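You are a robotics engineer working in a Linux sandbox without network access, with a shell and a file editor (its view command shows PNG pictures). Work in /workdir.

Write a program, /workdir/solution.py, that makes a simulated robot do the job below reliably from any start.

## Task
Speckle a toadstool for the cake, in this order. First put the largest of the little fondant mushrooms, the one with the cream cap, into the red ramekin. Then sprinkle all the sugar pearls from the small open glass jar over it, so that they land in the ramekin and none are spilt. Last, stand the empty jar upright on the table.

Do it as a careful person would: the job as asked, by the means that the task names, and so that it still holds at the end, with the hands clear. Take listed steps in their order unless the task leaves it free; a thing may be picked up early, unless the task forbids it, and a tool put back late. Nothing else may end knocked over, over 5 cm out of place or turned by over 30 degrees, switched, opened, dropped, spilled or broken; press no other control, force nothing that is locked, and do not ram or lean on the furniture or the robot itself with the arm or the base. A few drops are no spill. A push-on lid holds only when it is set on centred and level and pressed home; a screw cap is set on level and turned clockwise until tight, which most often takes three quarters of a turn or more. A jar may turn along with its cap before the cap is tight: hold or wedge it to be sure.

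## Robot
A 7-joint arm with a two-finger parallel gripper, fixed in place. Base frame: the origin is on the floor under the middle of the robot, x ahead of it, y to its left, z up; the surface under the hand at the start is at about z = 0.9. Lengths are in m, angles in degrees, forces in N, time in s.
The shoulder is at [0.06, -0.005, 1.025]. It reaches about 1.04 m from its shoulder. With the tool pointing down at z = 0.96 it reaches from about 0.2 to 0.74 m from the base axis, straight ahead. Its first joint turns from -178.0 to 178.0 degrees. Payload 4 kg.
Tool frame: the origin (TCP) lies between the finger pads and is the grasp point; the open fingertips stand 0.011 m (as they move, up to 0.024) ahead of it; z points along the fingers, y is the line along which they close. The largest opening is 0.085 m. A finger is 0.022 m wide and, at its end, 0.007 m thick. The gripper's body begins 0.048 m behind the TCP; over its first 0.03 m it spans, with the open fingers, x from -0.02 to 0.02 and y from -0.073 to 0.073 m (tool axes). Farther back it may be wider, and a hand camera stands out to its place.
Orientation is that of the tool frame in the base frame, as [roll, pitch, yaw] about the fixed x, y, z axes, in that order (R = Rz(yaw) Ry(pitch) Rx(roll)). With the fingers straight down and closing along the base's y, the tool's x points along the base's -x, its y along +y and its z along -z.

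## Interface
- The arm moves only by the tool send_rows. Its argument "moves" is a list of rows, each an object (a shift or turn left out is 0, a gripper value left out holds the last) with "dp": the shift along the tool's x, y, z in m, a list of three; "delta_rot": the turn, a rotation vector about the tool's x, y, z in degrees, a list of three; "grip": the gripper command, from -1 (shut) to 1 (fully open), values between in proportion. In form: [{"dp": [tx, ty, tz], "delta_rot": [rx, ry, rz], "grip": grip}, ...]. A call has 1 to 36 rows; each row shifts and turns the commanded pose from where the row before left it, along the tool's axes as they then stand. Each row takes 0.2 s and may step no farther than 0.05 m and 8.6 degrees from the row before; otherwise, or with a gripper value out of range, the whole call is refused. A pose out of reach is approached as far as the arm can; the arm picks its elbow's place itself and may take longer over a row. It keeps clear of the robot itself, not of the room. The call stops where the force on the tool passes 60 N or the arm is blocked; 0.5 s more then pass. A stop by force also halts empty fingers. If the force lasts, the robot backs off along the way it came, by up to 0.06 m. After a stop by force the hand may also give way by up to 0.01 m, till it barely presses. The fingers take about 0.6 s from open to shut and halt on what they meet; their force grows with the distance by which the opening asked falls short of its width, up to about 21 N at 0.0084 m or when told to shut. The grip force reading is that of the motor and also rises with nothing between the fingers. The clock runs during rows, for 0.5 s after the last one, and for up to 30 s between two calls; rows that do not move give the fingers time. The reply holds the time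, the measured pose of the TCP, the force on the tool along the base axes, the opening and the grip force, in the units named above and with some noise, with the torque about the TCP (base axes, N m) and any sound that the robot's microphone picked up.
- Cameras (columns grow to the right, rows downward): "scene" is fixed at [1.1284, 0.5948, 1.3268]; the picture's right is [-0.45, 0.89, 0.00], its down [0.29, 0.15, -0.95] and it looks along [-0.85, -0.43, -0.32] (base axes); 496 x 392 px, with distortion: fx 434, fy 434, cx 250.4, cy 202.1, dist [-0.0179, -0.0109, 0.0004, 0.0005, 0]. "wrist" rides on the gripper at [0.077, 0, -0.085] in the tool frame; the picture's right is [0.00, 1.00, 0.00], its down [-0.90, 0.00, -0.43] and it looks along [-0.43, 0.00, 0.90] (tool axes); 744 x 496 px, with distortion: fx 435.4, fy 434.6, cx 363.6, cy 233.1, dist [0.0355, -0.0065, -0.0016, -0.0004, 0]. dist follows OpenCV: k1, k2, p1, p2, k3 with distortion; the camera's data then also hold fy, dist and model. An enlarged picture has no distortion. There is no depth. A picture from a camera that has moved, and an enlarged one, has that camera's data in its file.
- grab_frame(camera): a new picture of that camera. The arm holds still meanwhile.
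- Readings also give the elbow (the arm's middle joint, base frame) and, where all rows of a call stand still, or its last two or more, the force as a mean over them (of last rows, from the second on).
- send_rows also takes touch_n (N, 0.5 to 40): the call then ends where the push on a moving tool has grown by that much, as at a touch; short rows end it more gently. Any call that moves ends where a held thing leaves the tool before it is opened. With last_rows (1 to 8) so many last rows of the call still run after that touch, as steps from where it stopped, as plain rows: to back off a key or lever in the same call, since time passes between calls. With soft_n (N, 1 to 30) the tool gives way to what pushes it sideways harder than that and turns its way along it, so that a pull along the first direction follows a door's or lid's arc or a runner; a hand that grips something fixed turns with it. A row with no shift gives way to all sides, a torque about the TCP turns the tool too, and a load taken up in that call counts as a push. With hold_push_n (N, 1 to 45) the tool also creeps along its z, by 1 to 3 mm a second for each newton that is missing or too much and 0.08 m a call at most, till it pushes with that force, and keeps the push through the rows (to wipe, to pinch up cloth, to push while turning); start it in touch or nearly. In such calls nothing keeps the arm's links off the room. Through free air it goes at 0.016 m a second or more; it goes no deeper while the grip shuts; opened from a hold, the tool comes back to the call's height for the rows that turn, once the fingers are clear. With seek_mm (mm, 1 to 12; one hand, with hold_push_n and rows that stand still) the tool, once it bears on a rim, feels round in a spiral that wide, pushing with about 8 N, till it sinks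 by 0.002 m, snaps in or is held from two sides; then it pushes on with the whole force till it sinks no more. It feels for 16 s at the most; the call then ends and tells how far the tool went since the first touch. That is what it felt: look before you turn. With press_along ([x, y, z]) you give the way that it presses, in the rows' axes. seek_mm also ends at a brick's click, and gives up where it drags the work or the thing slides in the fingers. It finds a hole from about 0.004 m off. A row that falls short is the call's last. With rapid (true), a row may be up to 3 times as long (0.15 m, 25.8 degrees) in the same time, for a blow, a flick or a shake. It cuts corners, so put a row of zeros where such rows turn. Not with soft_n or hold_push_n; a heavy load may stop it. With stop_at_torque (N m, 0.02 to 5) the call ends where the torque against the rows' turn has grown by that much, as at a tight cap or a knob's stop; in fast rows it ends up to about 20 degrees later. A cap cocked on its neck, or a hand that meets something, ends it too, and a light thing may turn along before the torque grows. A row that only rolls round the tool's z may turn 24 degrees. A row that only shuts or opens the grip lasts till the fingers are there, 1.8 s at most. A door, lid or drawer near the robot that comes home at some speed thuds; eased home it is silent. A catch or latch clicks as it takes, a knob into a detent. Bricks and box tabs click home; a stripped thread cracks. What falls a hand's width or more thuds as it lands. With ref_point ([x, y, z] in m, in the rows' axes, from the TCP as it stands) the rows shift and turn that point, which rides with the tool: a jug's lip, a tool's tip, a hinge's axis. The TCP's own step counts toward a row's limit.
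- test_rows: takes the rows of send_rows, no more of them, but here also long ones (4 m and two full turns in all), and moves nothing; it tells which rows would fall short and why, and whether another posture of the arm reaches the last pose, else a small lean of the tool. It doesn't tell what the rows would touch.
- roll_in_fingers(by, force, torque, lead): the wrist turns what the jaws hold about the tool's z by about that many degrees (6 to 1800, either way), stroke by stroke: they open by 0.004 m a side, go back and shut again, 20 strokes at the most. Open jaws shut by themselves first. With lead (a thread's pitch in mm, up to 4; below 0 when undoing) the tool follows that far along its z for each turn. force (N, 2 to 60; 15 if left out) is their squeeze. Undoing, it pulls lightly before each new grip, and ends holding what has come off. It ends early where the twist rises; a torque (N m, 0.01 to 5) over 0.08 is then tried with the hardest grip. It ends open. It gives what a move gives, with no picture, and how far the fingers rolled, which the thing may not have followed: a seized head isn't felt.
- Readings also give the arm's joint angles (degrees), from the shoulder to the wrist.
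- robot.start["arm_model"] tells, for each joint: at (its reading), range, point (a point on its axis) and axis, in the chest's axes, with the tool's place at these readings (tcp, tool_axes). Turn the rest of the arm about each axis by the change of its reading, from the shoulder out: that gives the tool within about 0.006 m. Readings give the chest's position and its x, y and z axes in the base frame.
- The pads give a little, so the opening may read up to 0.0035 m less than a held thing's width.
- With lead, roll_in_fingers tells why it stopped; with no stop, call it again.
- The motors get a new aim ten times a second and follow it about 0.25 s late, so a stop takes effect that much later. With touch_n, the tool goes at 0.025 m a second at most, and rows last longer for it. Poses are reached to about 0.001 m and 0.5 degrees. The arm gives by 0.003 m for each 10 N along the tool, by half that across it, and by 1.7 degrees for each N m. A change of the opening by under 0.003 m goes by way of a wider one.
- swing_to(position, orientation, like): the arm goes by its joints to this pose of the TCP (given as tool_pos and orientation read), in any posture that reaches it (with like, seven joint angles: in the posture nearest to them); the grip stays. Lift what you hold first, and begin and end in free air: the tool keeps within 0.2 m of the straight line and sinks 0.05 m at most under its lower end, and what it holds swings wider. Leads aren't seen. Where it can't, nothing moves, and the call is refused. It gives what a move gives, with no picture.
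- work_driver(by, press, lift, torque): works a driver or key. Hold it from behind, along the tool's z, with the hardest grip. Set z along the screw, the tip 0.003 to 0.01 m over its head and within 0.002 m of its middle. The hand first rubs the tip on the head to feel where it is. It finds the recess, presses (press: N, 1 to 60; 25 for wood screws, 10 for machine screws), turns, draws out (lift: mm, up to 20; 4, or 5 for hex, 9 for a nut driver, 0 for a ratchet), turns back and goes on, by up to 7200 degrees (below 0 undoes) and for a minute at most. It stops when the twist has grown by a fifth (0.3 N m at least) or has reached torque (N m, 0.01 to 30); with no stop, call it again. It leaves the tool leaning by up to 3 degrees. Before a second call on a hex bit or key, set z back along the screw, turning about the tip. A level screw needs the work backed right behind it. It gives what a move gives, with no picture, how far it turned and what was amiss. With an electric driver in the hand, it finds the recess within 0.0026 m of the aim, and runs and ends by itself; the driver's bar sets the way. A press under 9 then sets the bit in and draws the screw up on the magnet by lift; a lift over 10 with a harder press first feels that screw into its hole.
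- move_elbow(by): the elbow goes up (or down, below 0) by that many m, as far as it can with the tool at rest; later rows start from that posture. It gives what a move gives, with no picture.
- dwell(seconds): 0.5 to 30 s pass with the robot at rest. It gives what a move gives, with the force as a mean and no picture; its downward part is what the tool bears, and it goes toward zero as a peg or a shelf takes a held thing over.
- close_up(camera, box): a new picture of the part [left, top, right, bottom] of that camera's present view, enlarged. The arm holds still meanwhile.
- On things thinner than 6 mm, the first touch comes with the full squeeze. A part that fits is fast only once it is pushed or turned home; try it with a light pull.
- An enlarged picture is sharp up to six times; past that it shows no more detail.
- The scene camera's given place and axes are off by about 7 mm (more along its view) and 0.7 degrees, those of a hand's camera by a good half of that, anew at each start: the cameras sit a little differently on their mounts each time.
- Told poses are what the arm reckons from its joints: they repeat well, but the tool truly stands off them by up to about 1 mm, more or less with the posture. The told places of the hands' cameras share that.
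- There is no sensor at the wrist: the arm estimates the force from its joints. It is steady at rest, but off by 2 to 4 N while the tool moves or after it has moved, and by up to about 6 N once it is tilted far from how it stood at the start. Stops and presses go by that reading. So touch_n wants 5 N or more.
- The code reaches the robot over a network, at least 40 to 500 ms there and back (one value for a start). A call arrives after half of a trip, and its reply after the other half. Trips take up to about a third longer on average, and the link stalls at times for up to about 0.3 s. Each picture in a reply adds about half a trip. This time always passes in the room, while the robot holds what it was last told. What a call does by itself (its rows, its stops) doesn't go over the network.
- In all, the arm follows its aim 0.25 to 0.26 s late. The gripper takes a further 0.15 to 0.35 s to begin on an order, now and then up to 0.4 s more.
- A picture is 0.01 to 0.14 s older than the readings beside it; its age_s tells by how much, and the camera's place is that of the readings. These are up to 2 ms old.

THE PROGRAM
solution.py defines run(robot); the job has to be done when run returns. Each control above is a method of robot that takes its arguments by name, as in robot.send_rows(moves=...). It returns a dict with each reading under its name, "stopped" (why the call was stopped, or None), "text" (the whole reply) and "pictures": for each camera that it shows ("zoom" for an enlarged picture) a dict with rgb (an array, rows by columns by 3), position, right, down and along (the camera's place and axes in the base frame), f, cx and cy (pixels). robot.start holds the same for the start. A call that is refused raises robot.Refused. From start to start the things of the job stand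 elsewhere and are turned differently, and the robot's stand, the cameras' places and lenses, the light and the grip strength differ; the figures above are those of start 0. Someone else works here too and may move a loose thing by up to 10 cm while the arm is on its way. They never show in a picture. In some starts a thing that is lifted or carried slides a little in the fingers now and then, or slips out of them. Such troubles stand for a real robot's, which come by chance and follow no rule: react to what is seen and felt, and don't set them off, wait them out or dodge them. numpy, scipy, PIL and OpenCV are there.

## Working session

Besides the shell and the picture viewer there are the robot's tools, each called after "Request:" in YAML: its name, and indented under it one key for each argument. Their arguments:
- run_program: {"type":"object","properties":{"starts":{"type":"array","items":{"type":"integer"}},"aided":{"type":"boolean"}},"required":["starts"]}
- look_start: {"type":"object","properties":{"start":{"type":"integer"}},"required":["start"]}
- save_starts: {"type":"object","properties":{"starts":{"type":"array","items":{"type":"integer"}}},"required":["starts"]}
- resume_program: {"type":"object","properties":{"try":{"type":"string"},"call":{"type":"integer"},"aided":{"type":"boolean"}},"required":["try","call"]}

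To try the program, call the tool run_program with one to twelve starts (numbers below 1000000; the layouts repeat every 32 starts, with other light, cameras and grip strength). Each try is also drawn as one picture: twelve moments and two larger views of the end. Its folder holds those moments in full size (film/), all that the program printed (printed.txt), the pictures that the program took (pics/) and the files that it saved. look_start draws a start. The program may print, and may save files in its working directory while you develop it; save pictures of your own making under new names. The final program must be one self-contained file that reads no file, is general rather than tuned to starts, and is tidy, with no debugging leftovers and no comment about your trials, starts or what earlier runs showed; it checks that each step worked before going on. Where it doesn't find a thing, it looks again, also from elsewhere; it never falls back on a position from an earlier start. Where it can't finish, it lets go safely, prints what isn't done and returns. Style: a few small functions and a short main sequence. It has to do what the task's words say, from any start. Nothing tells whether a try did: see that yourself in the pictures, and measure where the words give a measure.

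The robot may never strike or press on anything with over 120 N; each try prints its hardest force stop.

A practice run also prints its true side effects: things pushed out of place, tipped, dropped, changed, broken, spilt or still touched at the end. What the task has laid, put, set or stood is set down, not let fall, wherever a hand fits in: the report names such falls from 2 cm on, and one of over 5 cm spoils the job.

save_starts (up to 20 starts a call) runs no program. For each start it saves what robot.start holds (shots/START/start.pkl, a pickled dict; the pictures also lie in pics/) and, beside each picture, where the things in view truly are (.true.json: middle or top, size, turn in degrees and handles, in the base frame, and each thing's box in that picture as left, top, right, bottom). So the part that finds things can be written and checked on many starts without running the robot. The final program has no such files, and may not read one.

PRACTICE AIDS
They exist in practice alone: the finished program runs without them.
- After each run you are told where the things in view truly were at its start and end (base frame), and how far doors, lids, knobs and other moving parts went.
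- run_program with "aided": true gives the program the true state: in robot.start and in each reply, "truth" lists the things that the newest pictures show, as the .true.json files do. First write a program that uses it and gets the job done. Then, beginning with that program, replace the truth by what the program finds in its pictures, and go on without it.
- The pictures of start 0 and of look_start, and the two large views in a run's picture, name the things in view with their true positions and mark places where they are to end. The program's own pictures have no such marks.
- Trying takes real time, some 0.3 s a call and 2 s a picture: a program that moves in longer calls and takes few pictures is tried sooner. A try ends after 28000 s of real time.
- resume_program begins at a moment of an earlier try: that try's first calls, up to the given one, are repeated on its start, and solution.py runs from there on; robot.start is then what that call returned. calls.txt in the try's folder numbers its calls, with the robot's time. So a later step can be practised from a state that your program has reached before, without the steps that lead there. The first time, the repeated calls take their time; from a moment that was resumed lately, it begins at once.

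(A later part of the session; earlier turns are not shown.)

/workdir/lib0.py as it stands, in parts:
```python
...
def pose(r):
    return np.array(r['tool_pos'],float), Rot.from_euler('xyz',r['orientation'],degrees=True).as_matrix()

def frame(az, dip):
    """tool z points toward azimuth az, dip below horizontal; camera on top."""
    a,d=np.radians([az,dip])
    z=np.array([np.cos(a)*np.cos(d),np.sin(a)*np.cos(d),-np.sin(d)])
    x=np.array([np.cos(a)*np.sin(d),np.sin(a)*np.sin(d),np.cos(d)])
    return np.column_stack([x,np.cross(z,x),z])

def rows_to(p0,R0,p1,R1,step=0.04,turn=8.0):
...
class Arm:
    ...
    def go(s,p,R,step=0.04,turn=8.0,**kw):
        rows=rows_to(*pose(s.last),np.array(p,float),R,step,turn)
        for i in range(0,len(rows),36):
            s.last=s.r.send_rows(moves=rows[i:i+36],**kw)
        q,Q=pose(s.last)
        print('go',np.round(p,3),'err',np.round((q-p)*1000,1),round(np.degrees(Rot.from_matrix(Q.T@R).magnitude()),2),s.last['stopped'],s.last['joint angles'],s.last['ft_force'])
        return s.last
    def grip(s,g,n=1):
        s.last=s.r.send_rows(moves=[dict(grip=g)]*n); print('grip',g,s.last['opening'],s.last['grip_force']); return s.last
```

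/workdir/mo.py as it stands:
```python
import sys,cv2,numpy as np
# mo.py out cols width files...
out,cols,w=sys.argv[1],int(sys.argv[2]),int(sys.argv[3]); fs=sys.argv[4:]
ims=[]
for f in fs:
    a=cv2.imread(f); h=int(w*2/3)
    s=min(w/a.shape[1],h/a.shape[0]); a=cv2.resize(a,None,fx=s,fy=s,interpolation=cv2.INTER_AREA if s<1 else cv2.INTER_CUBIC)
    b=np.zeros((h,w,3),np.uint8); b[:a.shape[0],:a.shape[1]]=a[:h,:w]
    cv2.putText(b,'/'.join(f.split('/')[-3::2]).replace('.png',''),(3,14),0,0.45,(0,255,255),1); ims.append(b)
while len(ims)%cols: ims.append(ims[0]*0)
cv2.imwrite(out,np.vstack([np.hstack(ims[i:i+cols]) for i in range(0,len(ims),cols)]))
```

View /workdir/v/a.png

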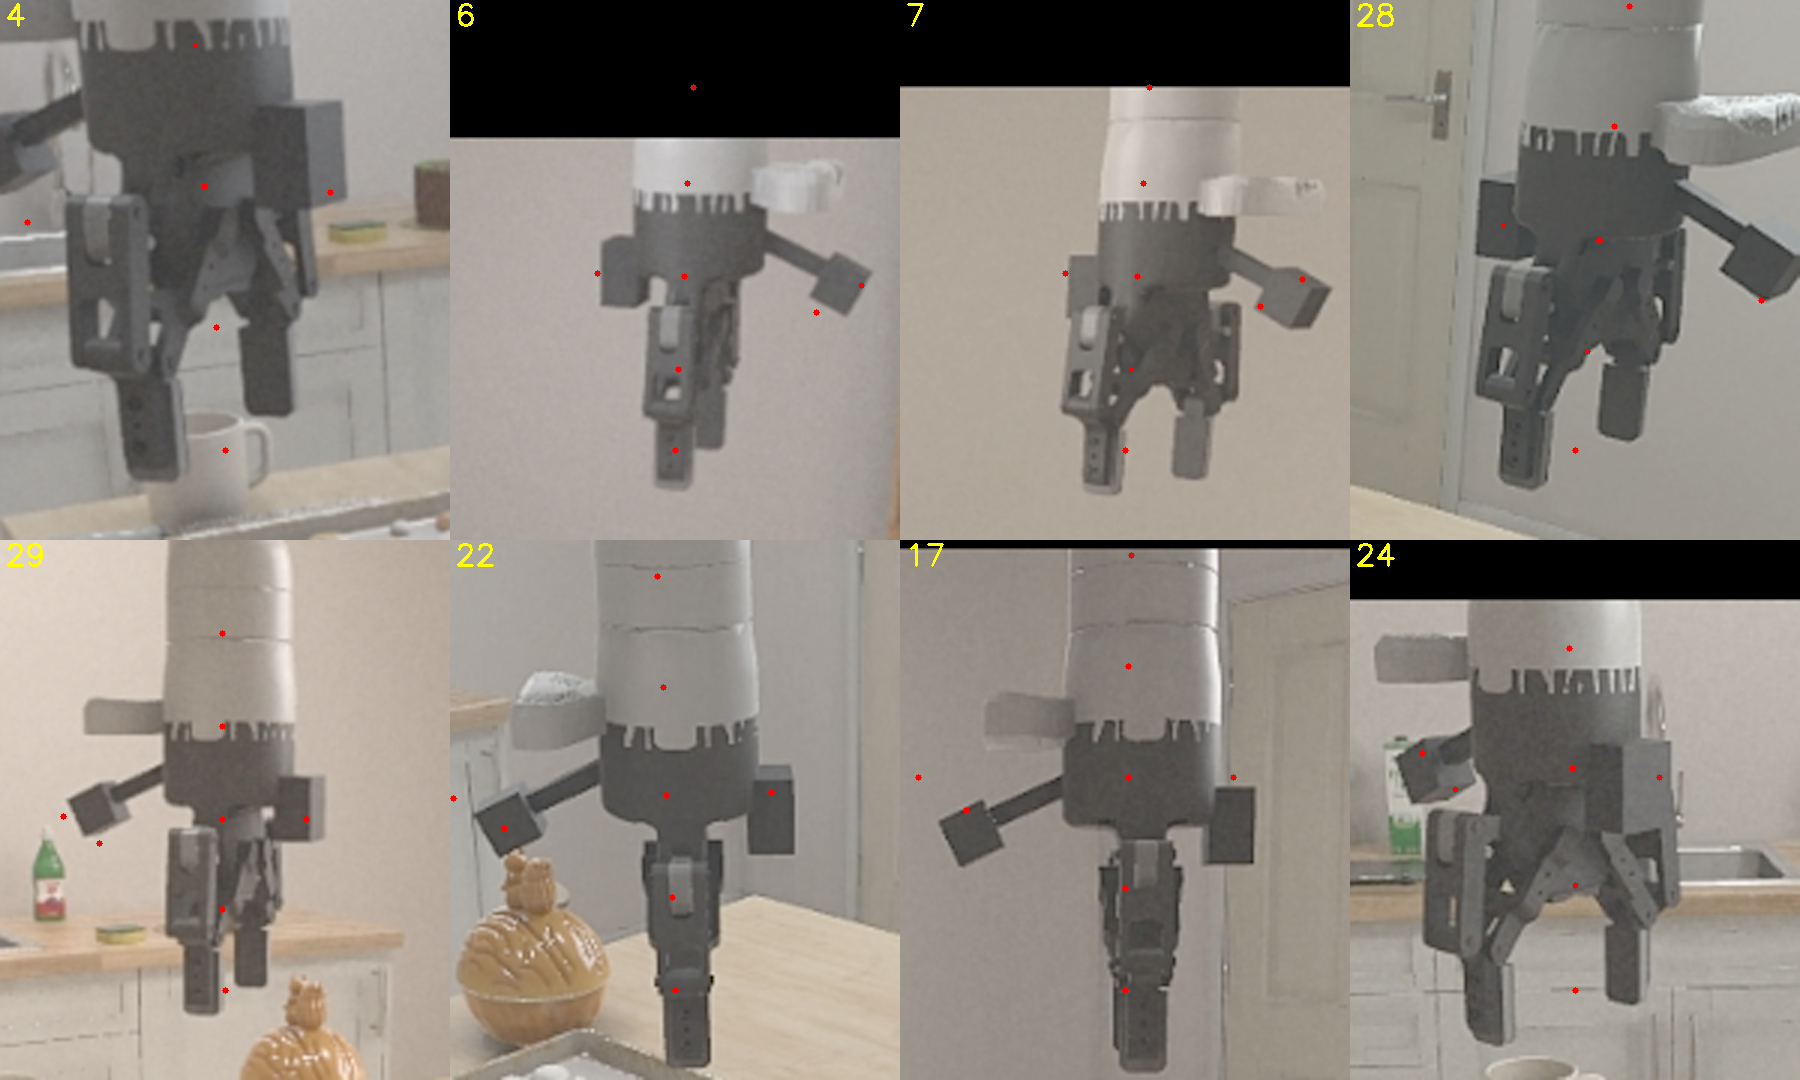

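```bash
cd /workdir; cat >> lib0.py <<'E'

class Kin:
    def __init__(s,start):
        m=start['arm_model']; s.at=np.radians(m['at']); s.lo,s.hi=np.radians(m['range']).T
        s.pt=np.array(m['point'])+start['chest position']; s.ax=np.array(m['axis']); s.ax/=np.linalg.norm(s.ax,axis=1)[:,None]
        s.tcp=np.array(m['tcp'])+start['chest position']; s.R=Rot.from_matrix(np.array(m['tool_axes']).T).as_matrix()
    def fk(s,q):
        Rs=Rot.from_rotvec(s.ax*(q-s.at)[:,None]).as_matrix()
        R=np.eye(3);t=np.zeros(3);P=[];A=[]
        for Ri,p,a in zip(Rs,s.pt,s.ax):
            P.append(R@p+t);A.append(R@a)
            t=t+R@(p-Ri@p);R=R@Ri
        return R@s.tcp+t,R@s.R,np.array(P),np.array(A)
    def ik(s,p,R,q,n=60):
        q=np.array(q,float)
        for i in range(n):
            x,Q,P,A=s.fk(q)
            e=np.r_[p-x,0.3*Rot.from_matrix(R@Q.T).as_rotvec()]
            J=np.vstack([np.cross(A,x-P).T,0.3*A.T])
            Ji=J.T@np.linalg.inv(J@J.T+1e-4*np.eye(6))
            u=(2*q-s.lo-s.hi)/(s.hi-s.lo)
            g=-0.3*u**7+0.5*np.r_[np.cross(A[:3],P[3]-P[:3])[:,2],0,0,0,0]
            d=Ji@e+(g-Ji@J@g)*(i<n-6)
            q=np.clip(q+d*min(1,0.3/np.abs(d).max()),s.lo,s.hi)
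        return q,np.linalg.norm(e),np.degrees(np.minimum(q-s.lo,s.hi-q)).min(),P[3]

def rot(axis,deg): return Rot.from_rotvec(np.radians(deg)*np.array(axis,float)).as_matrix()
def pour_pose(lip,psi,phi,theta,alpha,up,rm=0.025):
    """jar tilted theta toward azimuth psi; tool heading is psi+phi when upright; up: mouth above TCP."""
    T=rot([-np.sin(np.radians(psi)),np.cos(np.radians(psi)),0],theta)
    return lip-T@np.array([rm*np.cos(np.radians(psi)),rm*np.sin(np.radians(psi)),up]),T@frame(psi+phi,alpha)
E
cat > k.py <<'E'
from lib0 import *
s=pickle.load(open('shots/0/start.pkl','rb')); K=Kin(s)
q0=np.radians([0,30,0,90,0,0,0])
al=20
for j in ([0.298,0.066],[0.246,-0.031],[0.403,-0.197],[0.53,0.11],[0.703,0.438]):
  print('jar',j)
  rad=np.degrees(np.arctan2(j[1],j[0]-0.06))
  for d in range(-150,181,30):
    R=frame(rad+d,al); p=np.r_[j,0.96]; w=p-0.31*R[:,2]
    qq=q0.copy(); qq[0]=np.arctan2(w[1],w[0]-0.06)
    b=None
    for q5,q6 in ((0,-60),(90,60),(-90,60),(0,60),(90,-60),(-90,-60)):
        qq[4:6]=np.radians([q5,q6]); r=K.ik(p,R,qq)
        if r[1]<1e-3 and (b is None or r[2]>b[2]): b=r
    print('   ',d,None if b is None else (np.degrees(b[0]).round(),round(b[2]),b[3].round(2)))
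E
python3 k.py
```

```text
jar [0.298, 0.066]
    -150 (array([  56.,   54.,   41.,   92.,    3.,  106., -143.]), 11, array([0.26, 0.28, 1.27]))
    -120 (array([  73.,   50.,   40.,  103.,   15.,   91., -140.]), 26, array([0.16, 0.31, 1.29]))
    -90 (array([  66.,   38.,    1.,  119., -143.,  -87.,   15.]), 26, array([0.17, 0.23, 1.36]))
    -60 (array([  82.,   33.,   -1.,  139., -130.,  -75.,    6.]), 6, array([0.1 , 0.23, 1.38]))
    -30 None
    0 None
    30 None
    60 (array([-100.,   83.,  -91.,  138., -160.,  -40., -108.]), 7, array([-0.02, -0.41,  1.09]))
    90 (array([-61.,  46., -40., 118., -25.,  74., 143.]), 27, array([ 0.2 , -0.27,  1.32]))
    120 (array([-41.,  51., -38., 101., -14.,  91., 141.]), 26, array([ 0.3 , -0.22,  1.29]))
    150 (array([-23.,  56., -40.,  90.,  -2., 106., 144.]), 11, array([ 0.38, -0.14,  1.26]))
    180 (array([  -2.,   55.,  -31.,   86., -173., -114.,  -21.]), 2, array([ 0.4 , -0.02,  1.27]))
jar [0.246, -0.031]
    -150 (array([  36.,   51.,   44.,  104.,    2.,   99., -144.]), 18, array([0.33, 0.19, 1.29]))
    -120 (array([  56.,   47.,   43.,  113.,   11.,   87., -142.]), 30, array([0.24, 0.25, 1.31]))
    -90 (array([  45.,   36.,   -3.,  126., -149.,  -86.,    8.]), 19, array([0.24, 0.17, 1.36]))
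    -60 (array([  67.,   33.,   -5.,  142., -141.,  -76.,    1.]), 3, array([0.15, 0.21, 1.38]))
    -30 None
    0 None
    30 None
    60 (array([-137.,   80.,  -90.,  141., -166.,  -47.,  -98.]), 4, array([-0.25, -0.27,  1.1 ]))
    90 (array([-96.,  45., -43., 125., -19.,  73., 144.]), 20, array([ 0.02, -0.29,  1.32]))
    120 (array([-74.,  49., -41., 111., -11.,  88., 143.]), 29, array([ 0.14, -0.3 ,  1.3 ]))
    150 (array([-54.,  53., -42., 102.,  -1., 100., 145.]), 17, array([ 0.25, -0.27,  1.28]))
    180 (array([-35.,  54., -42.,  99.,   9., 107., 151.]), 10, array([ 0.33, -0.2 ,  1.28]))
jar [0.403, -0.197]
    -150 None
    -120 (array([  13.,   60.,   37.,   73.,   19.,  104., -131.]), 13, array([0.42, 0.07, 1.23]))
    -90 (array([  26.,   49.,   31.,   98.,   36.,   80., -136.]), 37, array([0.35, 0.13, 1.3 ]))
    -60 (array([  18.,   37.,    4.,  124., -112.,  -74.,   20.]), 21, array([0.3 , 0.07, 1.36]))
    -30 None
    0 None
    30 None
    60 (array([-121.,   83.,  -90.,  123., -153.,  -32., -117.]), 22, array([-0.16, -0.35,  1.08]))
    90 (array([-84.,  50., -29.,  96., -37.,  81., 138.]), 36, array([ 0.09, -0.32,  1.3 ]))
    120 (array([-71.,  62., -35.,  71., -19., 104., 132.]), 13, array([ 0.17, -0.35,  1.23]))
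    150 None
    180 None
jar [0.53, 0.11]
    -150 None
    -120 (array([  48.,   71.,   42.,   47.,   17.,  114., -120.]), 3, array([0.33, 0.29, 1.16]))
    -90 (array([  59.,   55.,   27.,   81.,   40.,   85., -130.]), 32, array([0.24, 0.29, 1.27]))
    -60 (array([  53.,   41.,    4.,  112., -107.,  -73.,   29.]), 33, array([0.23, 0.22, 1.34]))
    -30 (array([  22.,   38.,  -31.,  138.,  113.,   83., -165.]), 7, array([0.3 , 0.09, 1.36]))
    0 None
    30 (array([-56.,  47., -52., 138.,  50., -36.,  17.]), 7, array([ 0.22, -0.26,  1.31]))
    60 (array([-25.,  41.,  -2., 111., 106., -74., -29.]), 34, array([ 0.31, -0.12,  1.34]))
    90 (array([-31.,  56., -25.,  80., -40.,  86., 131.]), 31, array([ 0.35, -0.18,  1.26]))
    120 (array([ -27.,   88.,  -91.,   44., -160., -114.,  -83.]), 3, array([ 0.43, -0.2 ,  1.05]))
    150 None
    180 None
jar [0.703, 0.438]
    -150 None
    -120 None
    -90 None
    -60 (array([  64.,   69.,   25.,   45.,   52.,   66., -104.]), 43, array([0.24, 0.35, 1.18]))
    -30 (array([ 51.,  51.,   2.,  85., -71., -44.,  44.]), 60, array([0.27, 0.25, 1.29]))
    0 (array([ 35.,  46.,   1.,  98.,   1., -34.,  -2.]), 47, array([0.31, 0.17, 1.32]))
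    30 (array([ 19.,  51.,   1.,  85.,  71., -46., -45.]), 60, array([0.37, 0.1 , 1.29]))
    60 (array([ 12.,  68.,  -2.,  44., -72.,  74., 108.]), 42, array([0.44, 0.07, 1.18]))
    90 None
    120 None
    150 None
    180 None
```

```bash
cd /workdir; cat lib0.py > solution.py; cat >> solution.py <<'E'

def run(robot):
    a=Arm(robot); K=Kin(robot.start)
    T={}
    for t in robot.start['truth']:
        T.setdefault(t['name'],t)
    j=np.array(T['open jar of sugar pearls']['centre']); k=np.array(T['ramekin']['centre'])
    al=20; h=0.062
    rad=np.degrees(np.arctan2(j[1],j[0]-0.06))
    R=frame(rad+100,al); g=np.r_[j[:2],0.9+h]
    pre=g-0.09*R[:,2]+[0,0,0.1]
    q,e,m,_=K.ik(pre,R,np.radians([-50,40,0,110,120,-80,-10]))
    print(np.degrees(q),e,m)
    a.last=robot.swing_to(position=pre.tolist(),orientation=Rot.from_matrix(R).as_euler('xyz',degrees=True).tolist(),like=np.degrees(q).tolist()); print(a.last['text'])
    robot.grab_frame(camera='wrist')
    a.go(g-0.09*R[:,2],R); robot.grab_frame(camera='wrist')
    a.go(g,R,step=0.015); robot.grab_frame(camera='wrist')
    a.grip(-1); robot.grab_frame(camera='wrist')
    p=robot.start['pictures']['scene']
    def zoom(X,w=60):
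        d=X-p['position']; u=p['cx']+p['f']*(d@p['right'])/(d@p['along']); v=p['cy']+p['f']*(d@p['down'])/(d@p['along'])
        u=np.clip(u,w,496-w); v=np.clip(v,0.8*w,392-0.8*w)
        return robot.close_up(camera='scene',box=[int(u-w),int(v-0.8*w),int(u+w),int(v+0.8*w)])
    zoom(g)
    a.go(g+[0,0,0.08],R,step=0.015)
    rk=np.degrees(np.arctan2(k[1],k[0]-0.06)); psi=rk+90; phi=-40
    up=0.085-h
    u=np.array([np.cos(np.radians(psi)),np.sin(np.radians(psi)),0])
    lip=np.r_[k[:2],0.9]-0.012*u
    a.go(*pour_pose(lip+[0,0,0.15],psi,phi,0,al,up),step=0.03,turn=4)
    print(robot.test_rows(moves=rows_to(*pose(a.last),*pour_pose(lip+[0,0,0.15],psi,phi,140,al,up)))['text'])
    a.go(*pour_pose(lip+[0,0,0.11],psi,phi,40,al,up),step=0.02,turn=4)
    for th in (70,80,90,100,110,120,130,140,150):
        z=np.interp(th,[70,90,110,130],[0.08,0.06,0.052,0.047])
        a.go(*pour_pose(lip+[0,0,z],psi,phi,th,al,up),step=0.01,turn=1 if th>70 else 3)
        robot.dwell(seconds=1.0)
        r=zoom(k+[0,0,0.04],80); r=robot.grab_frame(camera='wrist')
        print(th,r['ft_force'],[t for t in r['truth'] if 'jar' in t['name'] or 'ramekin' in t['name'] or 'pearl' in t['name']])
E
```

```text
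(no output)
```

Request:
run_program:
  starts: [0]
  aided: true

```text
start 0: the program crashed; ended at 30 s after 17 calls; force stops 0; side effects: sugar pearls tipped; sugar pearls is still touched; picture: runs/004_start0/film.png
truly, at the start (base frame, m): fondant mushroom middle [0.506, 0.098, 0.913], turned -150.0 degrees; ramekin middle [0.572, 0.466, 0.923], turned 166.0 degrees; open jar of sugar pearls middle [0.298, 0.066, 0.942], turned 45.0 degrees; work table top [0.509, 0.467, 0.9], turned 135.0 degrees; phone side button middle [0.466, -0.067, 0.905], slid to -0.0 (shut 0.0, open 0.001); phone middle [0.511, -0.083, 0.905], turned 128.0 degrees; fine paintbrush middle [0.49, 0.049, 0.904], turned -170.0 degrees; icing lump middle [0.589, -0.099, 0.906], turned 74.0 degrees; fondant mushroom middle [0.592, 0.025, 0.91], turned -21.0 degrees; fondant mushroom middle [0.545, 0.085, 0.907], turned 155.0 degrees; icing spatula middle [0.603, -0.146, 0.907], turned 74.0 degrees; blue plunger middle [0.607, 0.078, 0.931], slid to -0.0 (shut 0.0, open 0.005); ganache lump middle [0.347, 0.196, 0.921], turned -173.0 degrees; chocolatey teaspoon middle [0.395, 0.185, 0.924], turned 119.0 degrees; fondant mushroom middle [0.56, 0.118, 0.908], turned -39.0 degrees; flower plunger mould middle [0.607, 0.078, 0.913], turned 135.0 degrees
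truly, at the end (base frame, m): fondant mushroom middle [0.506, 0.098, 0.913], turned -150.0 degrees; ramekin middle [0.572, 0.466, 0.923], turned 166.0 degrees; open jar of sugar pearls middle [0.614, 0.422, 0.987], turned 35.0 degrees; work table top [0.509, 0.467, 0.9], turned 135.0 degrees; unpainted meringue drop middle [0.383, 0.504, 0.909], turned 144.0 degrees; cling film scrap middle [0.638, 0.202, 0.903], its own corners [[0.68, 0.218, 0.906], [0.603, 0.232, 0.901], [0.598, 0.185, 0.907], [0.671, 0.172, 0.907]], 92% lying open; unpainted meringue mushroom cap middle [0.38, 0.544, 0.91], turned 133.0 degrees; unpainted meringue drop middle [0.344, 0.469, 0.909], turned 144.0 degrees; white chocolate button middle [0.581, 0.167, 0.904], turned 135.0 degrees; unpainted meringue mushroom cap middle [0.338, 0.52, 0.911], turned 139.0 degrees; meringue stem middle [0.312, 0.487, 0.908], turned 137.0 degrees; white chocolate button middle [0.556, 0.141, 0.904], turned 135.0 degrees; unpainted meringue drop middle [0.331, 0.564, 0.91], turned 145.0 degrees; white chocolate button middle [0.571, 0.138, 0.904], turned 135.0 degrees; white chocolate button middle [0.588, 0.137, 0.904], turned 135.0 degrees; unpainted meringue mushroom cap middle [0.297, 0.44, 0.91], turned 137.0 degrees
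truly, parts that move: phone side button slides from 0 (shut) to 1 (open) mm: -0 at the start, -0 to -0 on the way, -0 at the end; blue plunger slides from 0 (shut) to 5 (open) mm: -0 at the start, -0 to -0 on the way, -0 at the end
[ -52.75725401   36.20432954  -29.3409662    91.6454955   152.52658538
 -110.70049109  -41.45138237] 6.252148841662513e-16 6.299508907661902
t: 11.4
tool_pos: [0.335, -0.0107, 1.0923]
orientation: [180.0, -70.0, 115.3]
ft_force: [-1.0, -1.7, -1.9]
moment: [0.55, 0.23, -0.24]
opening: 0.0852
grip_force: 0.0
joint angles: [-51.3, 35.7, -26.8, 91.8, 151.9, -111.2, -40.2]
elbow: [0.2072, -0.1939, 1.3681]
chest position: [-0.0, 0.0, 1.0247]
chest axes: [[1.0, 0.0, 0.0], [0.0, 1.0, 0.0], [0.0, 0.0, 1.0]]
go [ 0.334 -0.01   0.993] err [-0.9  0.9 -0.4] 0.57 None [-50.0, 45.2, -25.1, 97.2, 157.3, -98.9, -33.2] [-0.9, -1.4, 0.3]
go [0.298 0.066 0.962] err [ 0.9 -0.5  0.8] 0.32 None [-46.2, 43.1, -25.8, 112.2, 153.3, -84.2, -29.7] [-1.1, -4.3, -1.5]
grip -1 0.0593 20.9
go [0.298 0.066 1.042] err [ 0.   0.4 -0.4] 0.45 None [-48.3, 33.2, -28.3, 109.3, 149.9, -95.0, -35.1] [-3.1, -1.2, -4.1]
go [0.597 0.439 1.027] err [-0.2  1.7 -1.3] 0.31 None [-0.5, 51.7, -30.6, 76.1, 120.5, -53.1, -66.4] [-1.9, -2.3, -3.3]
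every row is in reach
go [0.603 0.432 1.008] err [-0.4 -0.7  0.6] 0.39 None [18.0, 36.1, -13.5, 79.7, 144.2, -37.6, -75.6] [-0.4, -2.2, -3.3]
go [0.6   0.435 0.996] err [ 0.7 -0.3 -0. ] 0.13 None [53.6, 33.0, 22.0, 84.7, 159.6, -27.6, -85.8] [1.4, -3.5, -5.0]
Traceback (most recent call last):
  File "solution.py", line 102, in run
    print(th,r['ft_force'],[t for t in r['truth'] if 'jar' in t['name'] or 'ramekin' in t['name'] or 'pearl' in t['name']])
             ~^^^^^^^^^^^^
KeyError: 'ft_force'
```

```bash
cd /workdir; sed -i "s/print(th,r\['ft_force'\],/print(th,list(r),/" solution.py
```

```text
(no output)
```

Request:
run_program:
  starts: [0]
  aided: true

```text
start 0: the program ran to its end; ended at 68 s after 49 calls; force stops 0; side effects: none; picture: runs/005_start0/film.png
truly, at the start (base frame, m): fondant mushroom middle [0.506, 0.098, 0.913], turned -150.0 degrees; ramekin middle [0.572, 0.466, 0.923], turned 166.0 degrees; open jar of sugar pearls middle [0.298, 0.066, 0.942], turned 45.0 degrees; work table top [0.509, 0.467, 0.9], turned 135.0 degrees; phone side button middle [0.466, -0.067, 0.905], slid to -0.0 (shut 0.0, open 0.001); phone middle [0.511, -0.083, 0.905], turned 128.0 degrees; fine paintbrush middle [0.49, 0.049, 0.904], turned -170.0 degrees; icing lump middle [0.589, -0.099, 0.906], turned 74.0 degrees; fondant mushroom middle [0.592, 0.025, 0.91], turned -21.0 degrees; fondant mushroom middle [0.545, 0.085, 0.907], turned 155.0 degrees; icing spatula middle [0.603, -0.146, 0.907], turned 74.0 degrees; blue plunger middle [0.607, 0.078, 0.931], slid to -0.0 (shut 0.0, open 0.005); ganache lump middle [0.347, 0.196, 0.921], turned -173.0 degrees; chocolatey teaspoon middle [0.395, 0.185, 0.924],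 turned 119.0 degrees; fondant mushroom middle [0.56, 0.118, 0.908], turned -39.0 degrees; flower plunger mould middle [0.607, 0.078, 0.913], turned 135.0 degrees
truly, at the end (base frame, m): fondant mushroom middle [0.506, 0.098, 0.913], turned -150.0 degrees; ramekin middle [0.572, 0.466, 0.923], turned 166.0 degrees; open jar of sugar pearls middle [0.299, 0.067, 0.942], turned 38.0 degrees; work table top [0.509, 0.467, 0.9], turned 135.0 degrees; unpainted meringue drop middle [0.384, 0.504, 0.909], turned 144.0 degrees; unpainted meringue mushroom cap middle [0.38, 0.544, 0.91], turned 133.0 degrees; unpainted meringue mushroom cap middle [0.339, 0.52, 0.911], turned 139.0 degrees; unpainted meringue drop middle [0.331, 0.564, 0.91], turned 145.0 degrees; cling film scrap middle [0.638, 0.202, 0.903], its own corners [[0.68, 0.218, 0.906], [0.603, 0.232, 0.901], [0.598, 0.185, 0.907], [0.671, 0.172, 0.907]], 92% lying open; unpainted meringue drop middle [0.308, 0.559, 0.91], turned 143.0 degrees; white chocolate button middle [0.581, 0.167, 0.904], turned 135.0 degrees; unpainted meringue mushroom cap middle [0.273, 0.513, 0.91], turned 125.0 degrees; paint plate middle [0.341, 0.265, 0.91], turned 135.0 degrees; unpainted meringue mushroom cap middle [0.296, 0.622, 0.91], turned 141.0 degrees; chocolatey teaspoon middle [0.395, 0.185, 0.924], turned 119.0 degrees; white chocolate button middle [0.556, 0.141, 0.904], turned 135.0 degrees
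truly, parts that move: phone side button slides from 0 (shut) to 1 (open) mm: -0 at the start, -0 to -0 on the way, -0 at the end; blue plunger slides from 0 (shut) to 5 (open) mm: -0 at the start, -0 to -0 on the way, -0 at the end
0.06, 0.058, 0.085], 'yaw': 38.0, 'tilt': 0, 'foot_top_z': [0.9, 0.985]}]
go [0.589 0.447 0.983] err [ 0.3 -0.8  0.8] 0.4 None [95.2, 60.5, 75.2, 87.8, 149.7, -26.2, -82.0] [1.7, -1.0, -3.2]
110 ['stopped', 'text', 'taken', 'truth', 'pictures'] [{'name': 'ramekin', 'centre': [0.572, 0.466, 0.923], 'size': [0.09, 0.088, 0.046], 'yaw': 166.0, 'tilt': 0, 'foot_top_z': [0.9, 0.946]}, {'name': 'open jar of sugar pearls', 'centre': [0.299, 0.067, 0.942], 'size': [0.06, 0.058, 0.085], 'yaw': 38.0, 'tilt': 0, 'foot_top_z': [0.9, 0.985]}]
go [0.585 0.452 0.983] err [-0.3 -0.2 -1. ] 0.37 None [99.0, 70.7, 83.0, 86.6, 148.7, -28.6, -82.8] [0.7, -0.9, -3.9]
120 ['stopped', 'text', 'taken', 'truth', 'pictures'] [{'name': 'ramekin', 'centre': [0.572, 0.466, 0.923], 'size': [0.09, 0.088, 0.046], 'yaw': 166.0, 'tilt': 0, 'foot_top_z': [0.9, 0.946]}, {'name': 'open jar of sugar pearls', 'centre': [0.299, 0.067, 0.942], 'size': [0.06, 0.058, 0.085], 'yaw': 38.0, 'tilt': 0, 'foot_top_z': [0.9, 0.985]}]
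go [0.581 0.456 0.981] err [-0.3  0.3 -0.1] 0.31 None [101.3, 79.4, 88.1, 85.6, 150.7, -29.8, -86.0] [2.0, -1.7, -4.1]
130 ['stopped', 'text', 'taken', 'truth', 'pictures'] [{'name': 'ramekin', 'centre': [0.572, 0.466, 0.923], 'size': [0.09, 0.088, 0.046], 'yaw': 166.0, 'tilt': 0, 'foot_top_z': [0.9, 0.946]}, {'name': 'open jar of sugar pearls', 'centre': [0.299, 0.067, 0.942], 'size': [0.06, 0.058, 0.085], 'yaw': 38.0, 'tilt': 0, 'foot_top_z': [0.9, 0.985]}]
go [0.577 0.46  0.981] err [-0.   0.   0.1] 0.28 None [102.7, 89.3, 94.3, 84.5, 150.5, -31.8, -86.9] [2.2, -1.6, -3.3]
140 ['stopped', 'text', 'taken', 'truth', 'pictures'] [{'name': 'ramekin', 'centre': [0.572, 0.466, 0.923], 'size': [0.09, 0.088, 0.046], 'yaw': 166.0, 'tilt': 0, 'foot_top_z': [0.9, 0.946]}, {'name': 'open jar of sugar pearls', 'centre': [0.299, 0.067, 0.942], 'size': [0.06, 0.058, 0.085], 'yaw': 38.0, 'tilt': 0, 'foot_top_z': [0.9, 0.985]}]
go [0.573 0.465 0.979] err [-0.8  1.5 13.5] 4.54 stopped in row 10: the arm was blocked (forearm on something outside); the commanded pose is now the measured one [103.1, 91.9, 96.7, 83.0, 153.2, -33.6, -87.4] [0.2, -3.0, -5.4]
150 ['stopped', 'text', 'taken', 'truth', 'pictures'] [{'name': 'ramekin', 'centre': [0.572, 0.466, 0.923], 'size': [0.09, 0.088, 0.046], 'yaw': 166.0, 'tilt': 0, 'foot_top_z': [0.9, 0.946]}, {'name': 'open jar of sugar pearls', 'centre': [0.299, 0.067, 0.942], 'size': [0.06, 0.058, 0.085], 'yaw': 38.0, 'tilt': 0, 'foot_top_z': [0.9, 0.985]}]
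```

```bash
cd /workdir; grep -E "^(go|grip)" runs/005_start0/printed.txt|cut -c1-170; ls runs/005_start0/pics | grep png | tr '\n' ' '; python3 mo.py v/a.png 4 460 $(ls runs/005_start0/pics/*.png | tail -n +3 | head -n 24)
```

```text
grip_force: 0.0
go [ 0.334 -0.01   0.993] err [-0.7  0.1 -0.8] 0.4 None [-50.1, 45.2, -24.9, 97.3, 157.2, -98.9, -33.1] [-1.5, -1.1, 1.0]
go [0.298 0.066 0.962] err [ 0.  -0.1  0.1] 0.45 None [-46.6, 43.3, -26.8, 112.2, 153.8, -83.9, -30.3] [-0.9, -3.8, -0.9]
grip -1 0.0588 20.9
go [0.298 0.066 1.042] err [-0.4 -0.4 -2. ] 0.61 stopped in row 6: the held thing left the tool; the commanded pose is now the measured one [-48.0, 33.4, -28.0, 109.3, 15
go [0.597 0.439 1.027] err [1.  0.9 0.1] 0.28 None [-0.1, 51.4, -29.5, 75.9, 119.8, -53.9, -66.1] [-1.4, -4.2, -0.7]
go [0.603 0.432 1.008] err [-0.1 -0.6 -0.8] 0.61 None [18.9, 36.0, -12.1, 80.0, 142.9, -37.5, -74.9] [-1.1, -1.9, -0.1]
go [0.6   0.435 0.996] err [ 0.  -0.3  1.2] 0.32 None [53.4, 32.7, 21.7, 85.1, 159.4, -27.2, -85.5] [-0.3, -2.1, -2.9]
go [0.598 0.437 0.991] err [0.3 0.4 0.2] 0.3 None [70.5, 37.7, 43.1, 86.1, 152.3, -27.4, -80.5] [1.9, -0.6, -2.0]
go [0.596 0.44  0.985] err [-0.6 -0.3 -0.3] 0.36 None [82.5, 44.7, 57.6, 87.7, 149.8, -25.8, -80.3] [1.4, -2.8, -3.0]
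go [0.592 0.444 0.985] err [0.4 0.2 0.6] 0.32 None [89.8, 52.2, 67.3, 87.5, 150.5, -26.2, -81.4] [2.1, -2.6, -5.2]
go [0.589 0.447 0.983] err [ 0.3 -0.8  0.8] 0.4 None [95.2, 60.5, 75.2, 87.8, 149.7, -26.2, -82.0] [1.7, -1.0, -3.2]
go [0.585 0.452 0.983] err [-0.3 -0.2 -1. ] 0.37 None [99.0, 70.7, 83.0, 86.6, 148.7, -28.6, -82.8] [0.7, -0.9, -3.9]
go [0.581 0.456 0.981] err [-0.3  0.3 -0.1] 0.31 None [101.3, 79.4, 88.1, 85.6, 150.7, -29.8, -86.0] [2.0, -1.7, -4.1]
go [0.577 0.46  0.981] err [-0.   0.   0.1] 0.28 None [102.7, 89.3, 94.3, 84.5, 150.5, -31.8, -86.9] [2.2, -1.6, -3.3]
go [0.573 0.465 0.979] err [-0.8  1.5 13.5] 4.54 stopped in row 10: the arm was blocked (forearm on something outside); the commanded pose is now the measured one [103.1,
000_scene.png 000_wrist.png 003_wrist.png 005_wrist.png 007_wrist.png 010_wrist.png 011_zoom.png 020_zoom.png 021_wrist.png 025_zoom.png 026_wrist.png 029_zoom.png 030_wrist.png 034_zoom.png 035_wrist.png 039_zoom.png 040_wrist.png 043_zoom.png 044_wrist.png 048_zoom.png 049_wrist.png 053_zoom.png 054_wrist.png 058_zoom.png 059_wrist.png 
```

View /workdir/v/a.png

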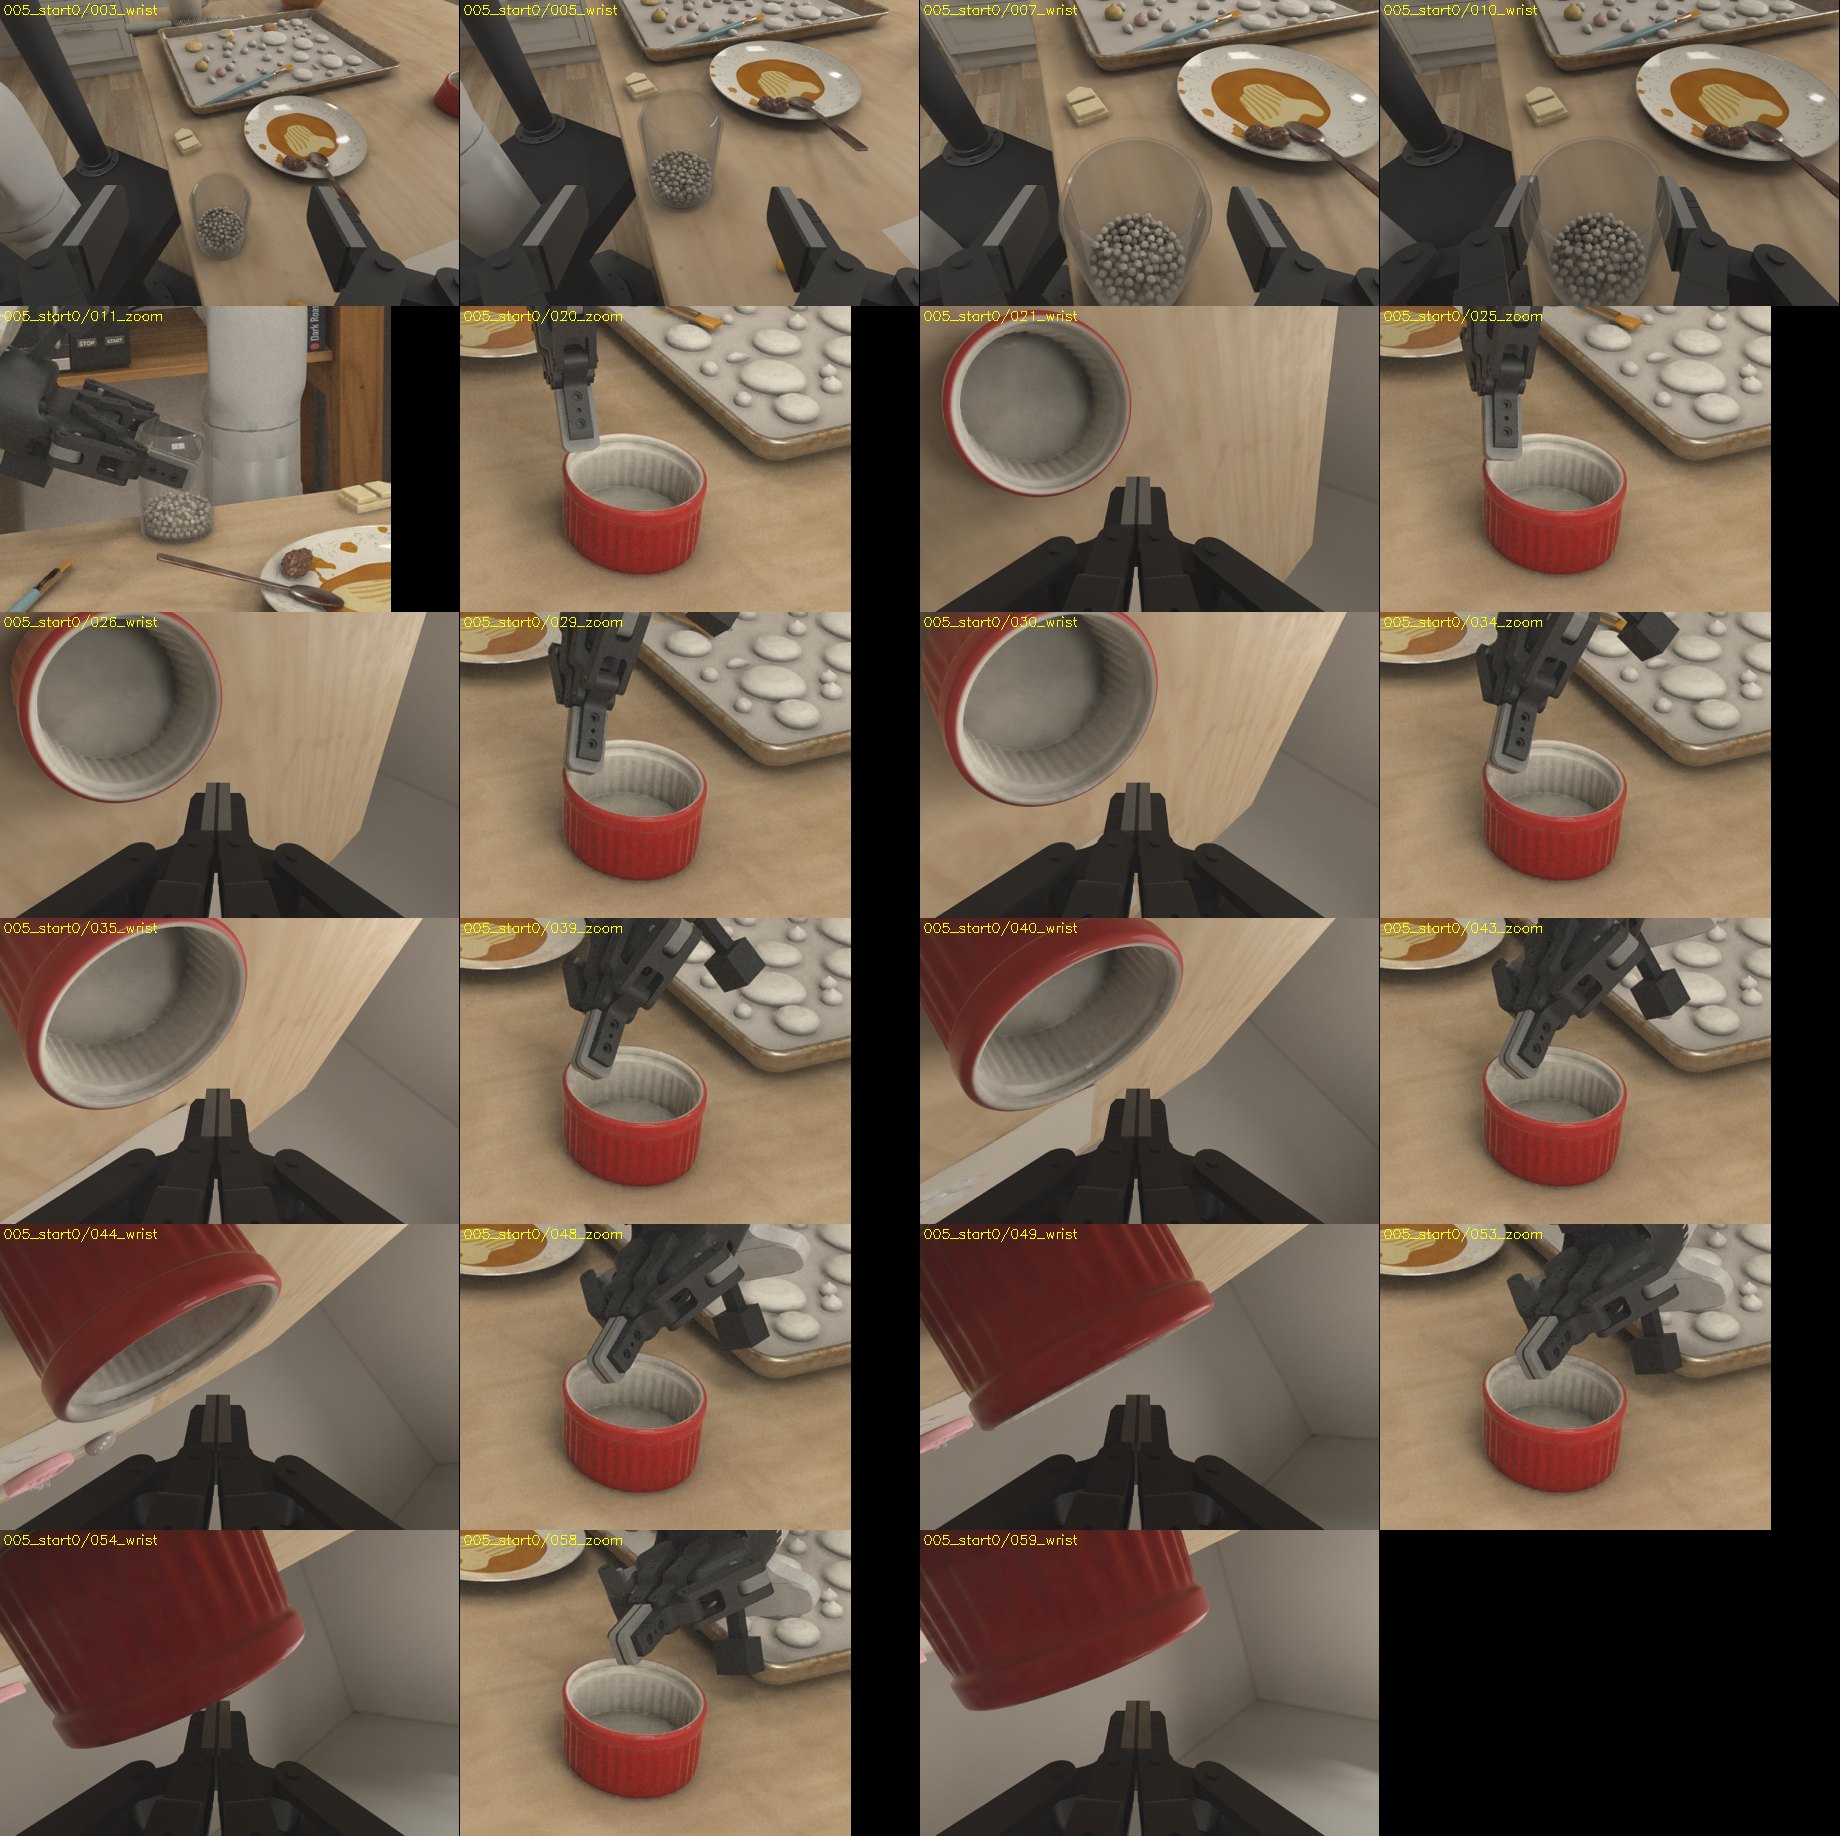

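```bash
cd /workdir; python3 - <<'E'
s=open('solution.py').read()
s=s.replace("np.radians([-50,40,0,110,120,-80,-10])","np.radians([-50,40,-25,110,-25,80,145])")
s=s.replace("""    a.go(g+[0,0,0.08],R,step=0.015)
""","""    for i in range(4):
        for dz in (0.02,0.04,0.08):
            r=a.go(g+[0,0,dz],R,step=0.01); print(r['text'])
        if r['opening']>0.04: break
        a.grip(1); a.go(g-0.09*R[:,2]+[0,0,0.05],R); a.go(g-0.09*R[:,2],R); a.go(g,R,step=0.015); a.grip(-1)
""")
s=s.replace("    robot.grab_frame(camera='wrist')\n    a.go(g-0.09*R[:,2],R); robot.grab_frame(camera='wrist')\n    a.go(g,R,step=0.015); robot.grab_frame(camera='wrist')\n    a.grip(-1); robot.grab_frame(camera='wrist')","    a.go(g-0.09*R[:,2],R); a.go(g,R,step=0.015); a.grip(-1)")
s=s.replace("    zoom(g)\n","").replace("h=0.062","h=0.058")
s=s.replace("print(th,list(r),[t for t in r['truth'] if 'jar' in t['name'] or 'ramekin' in t['name'] or 'pearl' in t['name']])","print(th,a.last['elbow'],a.last['text'].splitlines()[9:],[t for t in r['truth'] if 'jar' in t['name'] or 'pearl' in t['name']])")
open('solution.py','w').write(s)
E
```

```text
(no output)
```

Request:
run_program:
  starts: [0]
  aided: true

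```text
start 0: the program ran to its end; ended at 72 s after 46 calls; force stops 0; side effects: sugar pearls tipped; sugar pearls is still touched; sheet pan is still touched; picture: runs/006_start0/film.png
truly, at the start (base frame, m): fondant mushroom middle [0.506, 0.098, 0.913], turned -150.0 degrees; ramekin middle [0.572, 0.466, 0.923], turned 166.0 degrees; open jar of sugar pearls middle [0.298, 0.066, 0.942], turned 45.0 degrees; work table top [0.509, 0.467, 0.9], turned 135.0 degrees; phone side button middle [0.466, -0.067, 0.905], slid to -0.0 (shut 0.0, open 0.001); phone middle [0.511, -0.083, 0.905], turned 128.0 degrees; fine paintbrush middle [0.49, 0.049, 0.904], turned -170.0 degrees; icing lump middle [0.589, -0.099, 0.906], turned 74.0 degrees; fondant mushroom middle [0.592, 0.025, 0.91], turned -21.0 degrees; fondant mushroom middle [0.545, 0.085, 0.907], turned 155.0 degrees; icing spatula middle [0.603, -0.146, 0.907], turned 74.0 degrees; blue plunger middle [0.607, 0.078, 0.931], slid to -0.0 (shut 0.0, open 0.005); ganache lump middle [0.347, 0.196, 0.921], turned -173.0 degrees; chocolatey teaspoon middle [0.395, 0.185, 0.924], turned 119.0 degrees; fondant mushroom middle [0.56, 0.118, 0.908], turned -39.0 degrees; flower plunger mould middle [0.607, 0.078, 0.913], turned 135.0 degrees
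truly, at the end (base frame, m): fondant mushroom middle [0.506, 0.098, 0.913], turned -150.0 degrees; ramekin middle [0.572, 0.466, 0.923], turned 166.0 degrees; open jar of sugar pearls middle [0.581, 0.457, 1.002], turned 66.0 degrees; work table top [0.509, 0.467, 0.9], turned 135.0 degrees; unpainted meringue mushroom cap middle [0.38, 0.544, 0.91], turned 133.0 degrees; unpainted meringue drop middle [0.331, 0.564, 0.91], turned 145.0 degrees; cling film scrap middle [0.638, 0.202, 0.903], its own corners [[0.68, 0.218, 0.906], [0.603, 0.232, 0.901], [0.598, 0.185, 0.907], [0.671, 0.172, 0.907]], 92% lying open; unpainted meringue drop middle [0.308, 0.559, 0.91], turned 143.0 degrees; white chocolate button middle [0.581, 0.167, 0.904], turned 135.0 degrees; unpainted meringue mushroom cap middle [0.273, 0.513, 0.91], turned 125.0 degrees; paint plate middle [0.341, 0.265, 0.91], turned 135.0 degrees; unpainted meringue mushroom cap middle [0.296, 0.621, 0.91], turned 141.0 degrees; chocolatey teaspoon middle [0.395, 0.185, 0.924], turned 119.0 degrees; white chocolate button middle [0.556, 0.141, 0.904], turned 135.0 degrees; white chocolate button middle [0.571, 0.138, 0.904], turned 135.0 degrees; white chocolate button middle [0.588, 0.137, 0.904], turned 135.0 degrees
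truly, parts that move: phone side button slides from 0 (shut) to 1 (open) mm: -0 at the start, -0 to -0 on the way, -0 at the end; blue plunger slides from 0 (shut) to 5 (open) mm: -0 at the start, -0 to -0 on the way, -0 at the end
pen jar of sugar pearls', 'centre': [0.605, 0.43, 0.988], 'size': [0.06, 0.058, 0.085], 'yaw': 48.0, 'tilt': 100, 'foot_top_z': [0.942, 1.035]}]
go [0.591 0.445 0.985] err [ 0.5 -0.8  0.7] 0.23 None [85.2, 47.5, 48.1, 87.2, 30.4, 26.1, 49.5] [1.3, -1.9, -6.0]
110 [0.0939, 0.312, 1.3061] ["joints allow a turn about the tool's z of: [300.0, -150.0]", 'chest position: [-0.0, 0.0, 1.0247]', 'chest axes: [[1.0, 0.0, 0.0], [0.0, 1.0, 0.0], [0.0, 0.0, 1.0]]'] [{'name': 'open jar of sugar pearls', 'centre': [0.602, 0.434, 0.99], 'size': [0.06, 0.058, 0.085], 'yaw': 53.0, 'tilt': 110, 'foot_top_z': [0.938, 1.042]}]
go [0.587 0.449 0.985] err [ 0.1 -0.2 -1. ] 0.22 None [90.6, 54.0, 54.0, 86.6, 34.1, 28.2, 45.9] [0.6, -2.7, -5.7]
120 [0.0639, 0.3439, 1.268] ["joints allow a turn about the tool's z of: [300.0, -150.0]", 'chest position: [-0.0, 0.0, 1.0247]', 'chest axes: [[1.0, 0.0, 0.0], [0.0, 1.0, 0.0], [0.0, 0.0, 1.0]]'] [{'name': 'open jar of sugar pearls', 'centre': [0.597, 0.439, 0.992], 'size': [0.06, 0.058, 0.085], 'yaw': 57.0, 'tilt': 120, 'foot_top_z': [0.936, 1.047]}]
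go [0.583 0.454 0.984] err [-0.7  0.4 -0.2] 0.14 None [94.7, 61.2, 58.9, 85.8, 37.5, 30.6, 42.9] [2.4, -3.0, -5.8]
130 [0.0381, 0.371, 1.2222] ["joints allow a turn about the tool's z of: [290.0, -150.0]", 'chest position: [-0.0, 0.0, 1.0247]', 'chest axes: [[1.0, 0.0, 0.0], [0.0, 1.0, 0.0], [0.0, 0.0, 1.0]]'] [{'name': 'open jar of sugar pearls', 'centre': [0.591, 0.446, 0.993], 'size': [0.06, 0.058, 0.085], 'yaw': 61.0, 'tilt': 130, 'foot_top_z': [0.936, 1.051]}]
go [0.579 0.458 0.984] err [0.  0.5 0.2] 0.42 None [97.5, 68.7, 62.8, 84.4, 40.5, 33.7, 40.2] [3.0, -2.3, -6.9]
140 [0.017, 0.392, 1.1719] ["joints allow a turn about the tool's z of: [290.0, -150.0]", 'chest position: [-0.0, 0.0, 1.0247]', 'chest axes: [[1.0, 0.0, 0.0], [0.0, 1.0, 0.0], [0.0, 0.0, 1.0]]'] [{'name': 'open jar of sugar pearls', 'centre': [0.586, 0.452, 0.996], 'size': [0.06, 0.058, 0.085], 'yaw': 64.0, 'tilt': 140, 'foot_top_z': [0.938, 1.054]}]
go [0.575 0.463 0.983] err [ 0.7 -0.5  6.3] 2.46 None [98.2, 72.3, 63.7, 82.5, 42.7, 37.7, 42.0] [2.6, -0.8, 4.2]
150 [0.0112, 0.4001, 1.147] ["joints allow a turn about the tool's z of: [290.0, -150.0]", 'chest position: [-0.0, -0.0001, 1.0247]', 'chest axes: [[1.0, 0.0, 0.0], [0.0, 1.0, 0.0001], [0.0, -0.0001, 1.0]]'] [{'name': 'open jar of sugar pearls', 'centre': [0.581, 0.458, 1.002], 'size': [0.06, 0.058, 0.085], 'yaw': 66.0, 'tilt': 148, 'foot_top_z': [0.946, 1.059]}]
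```

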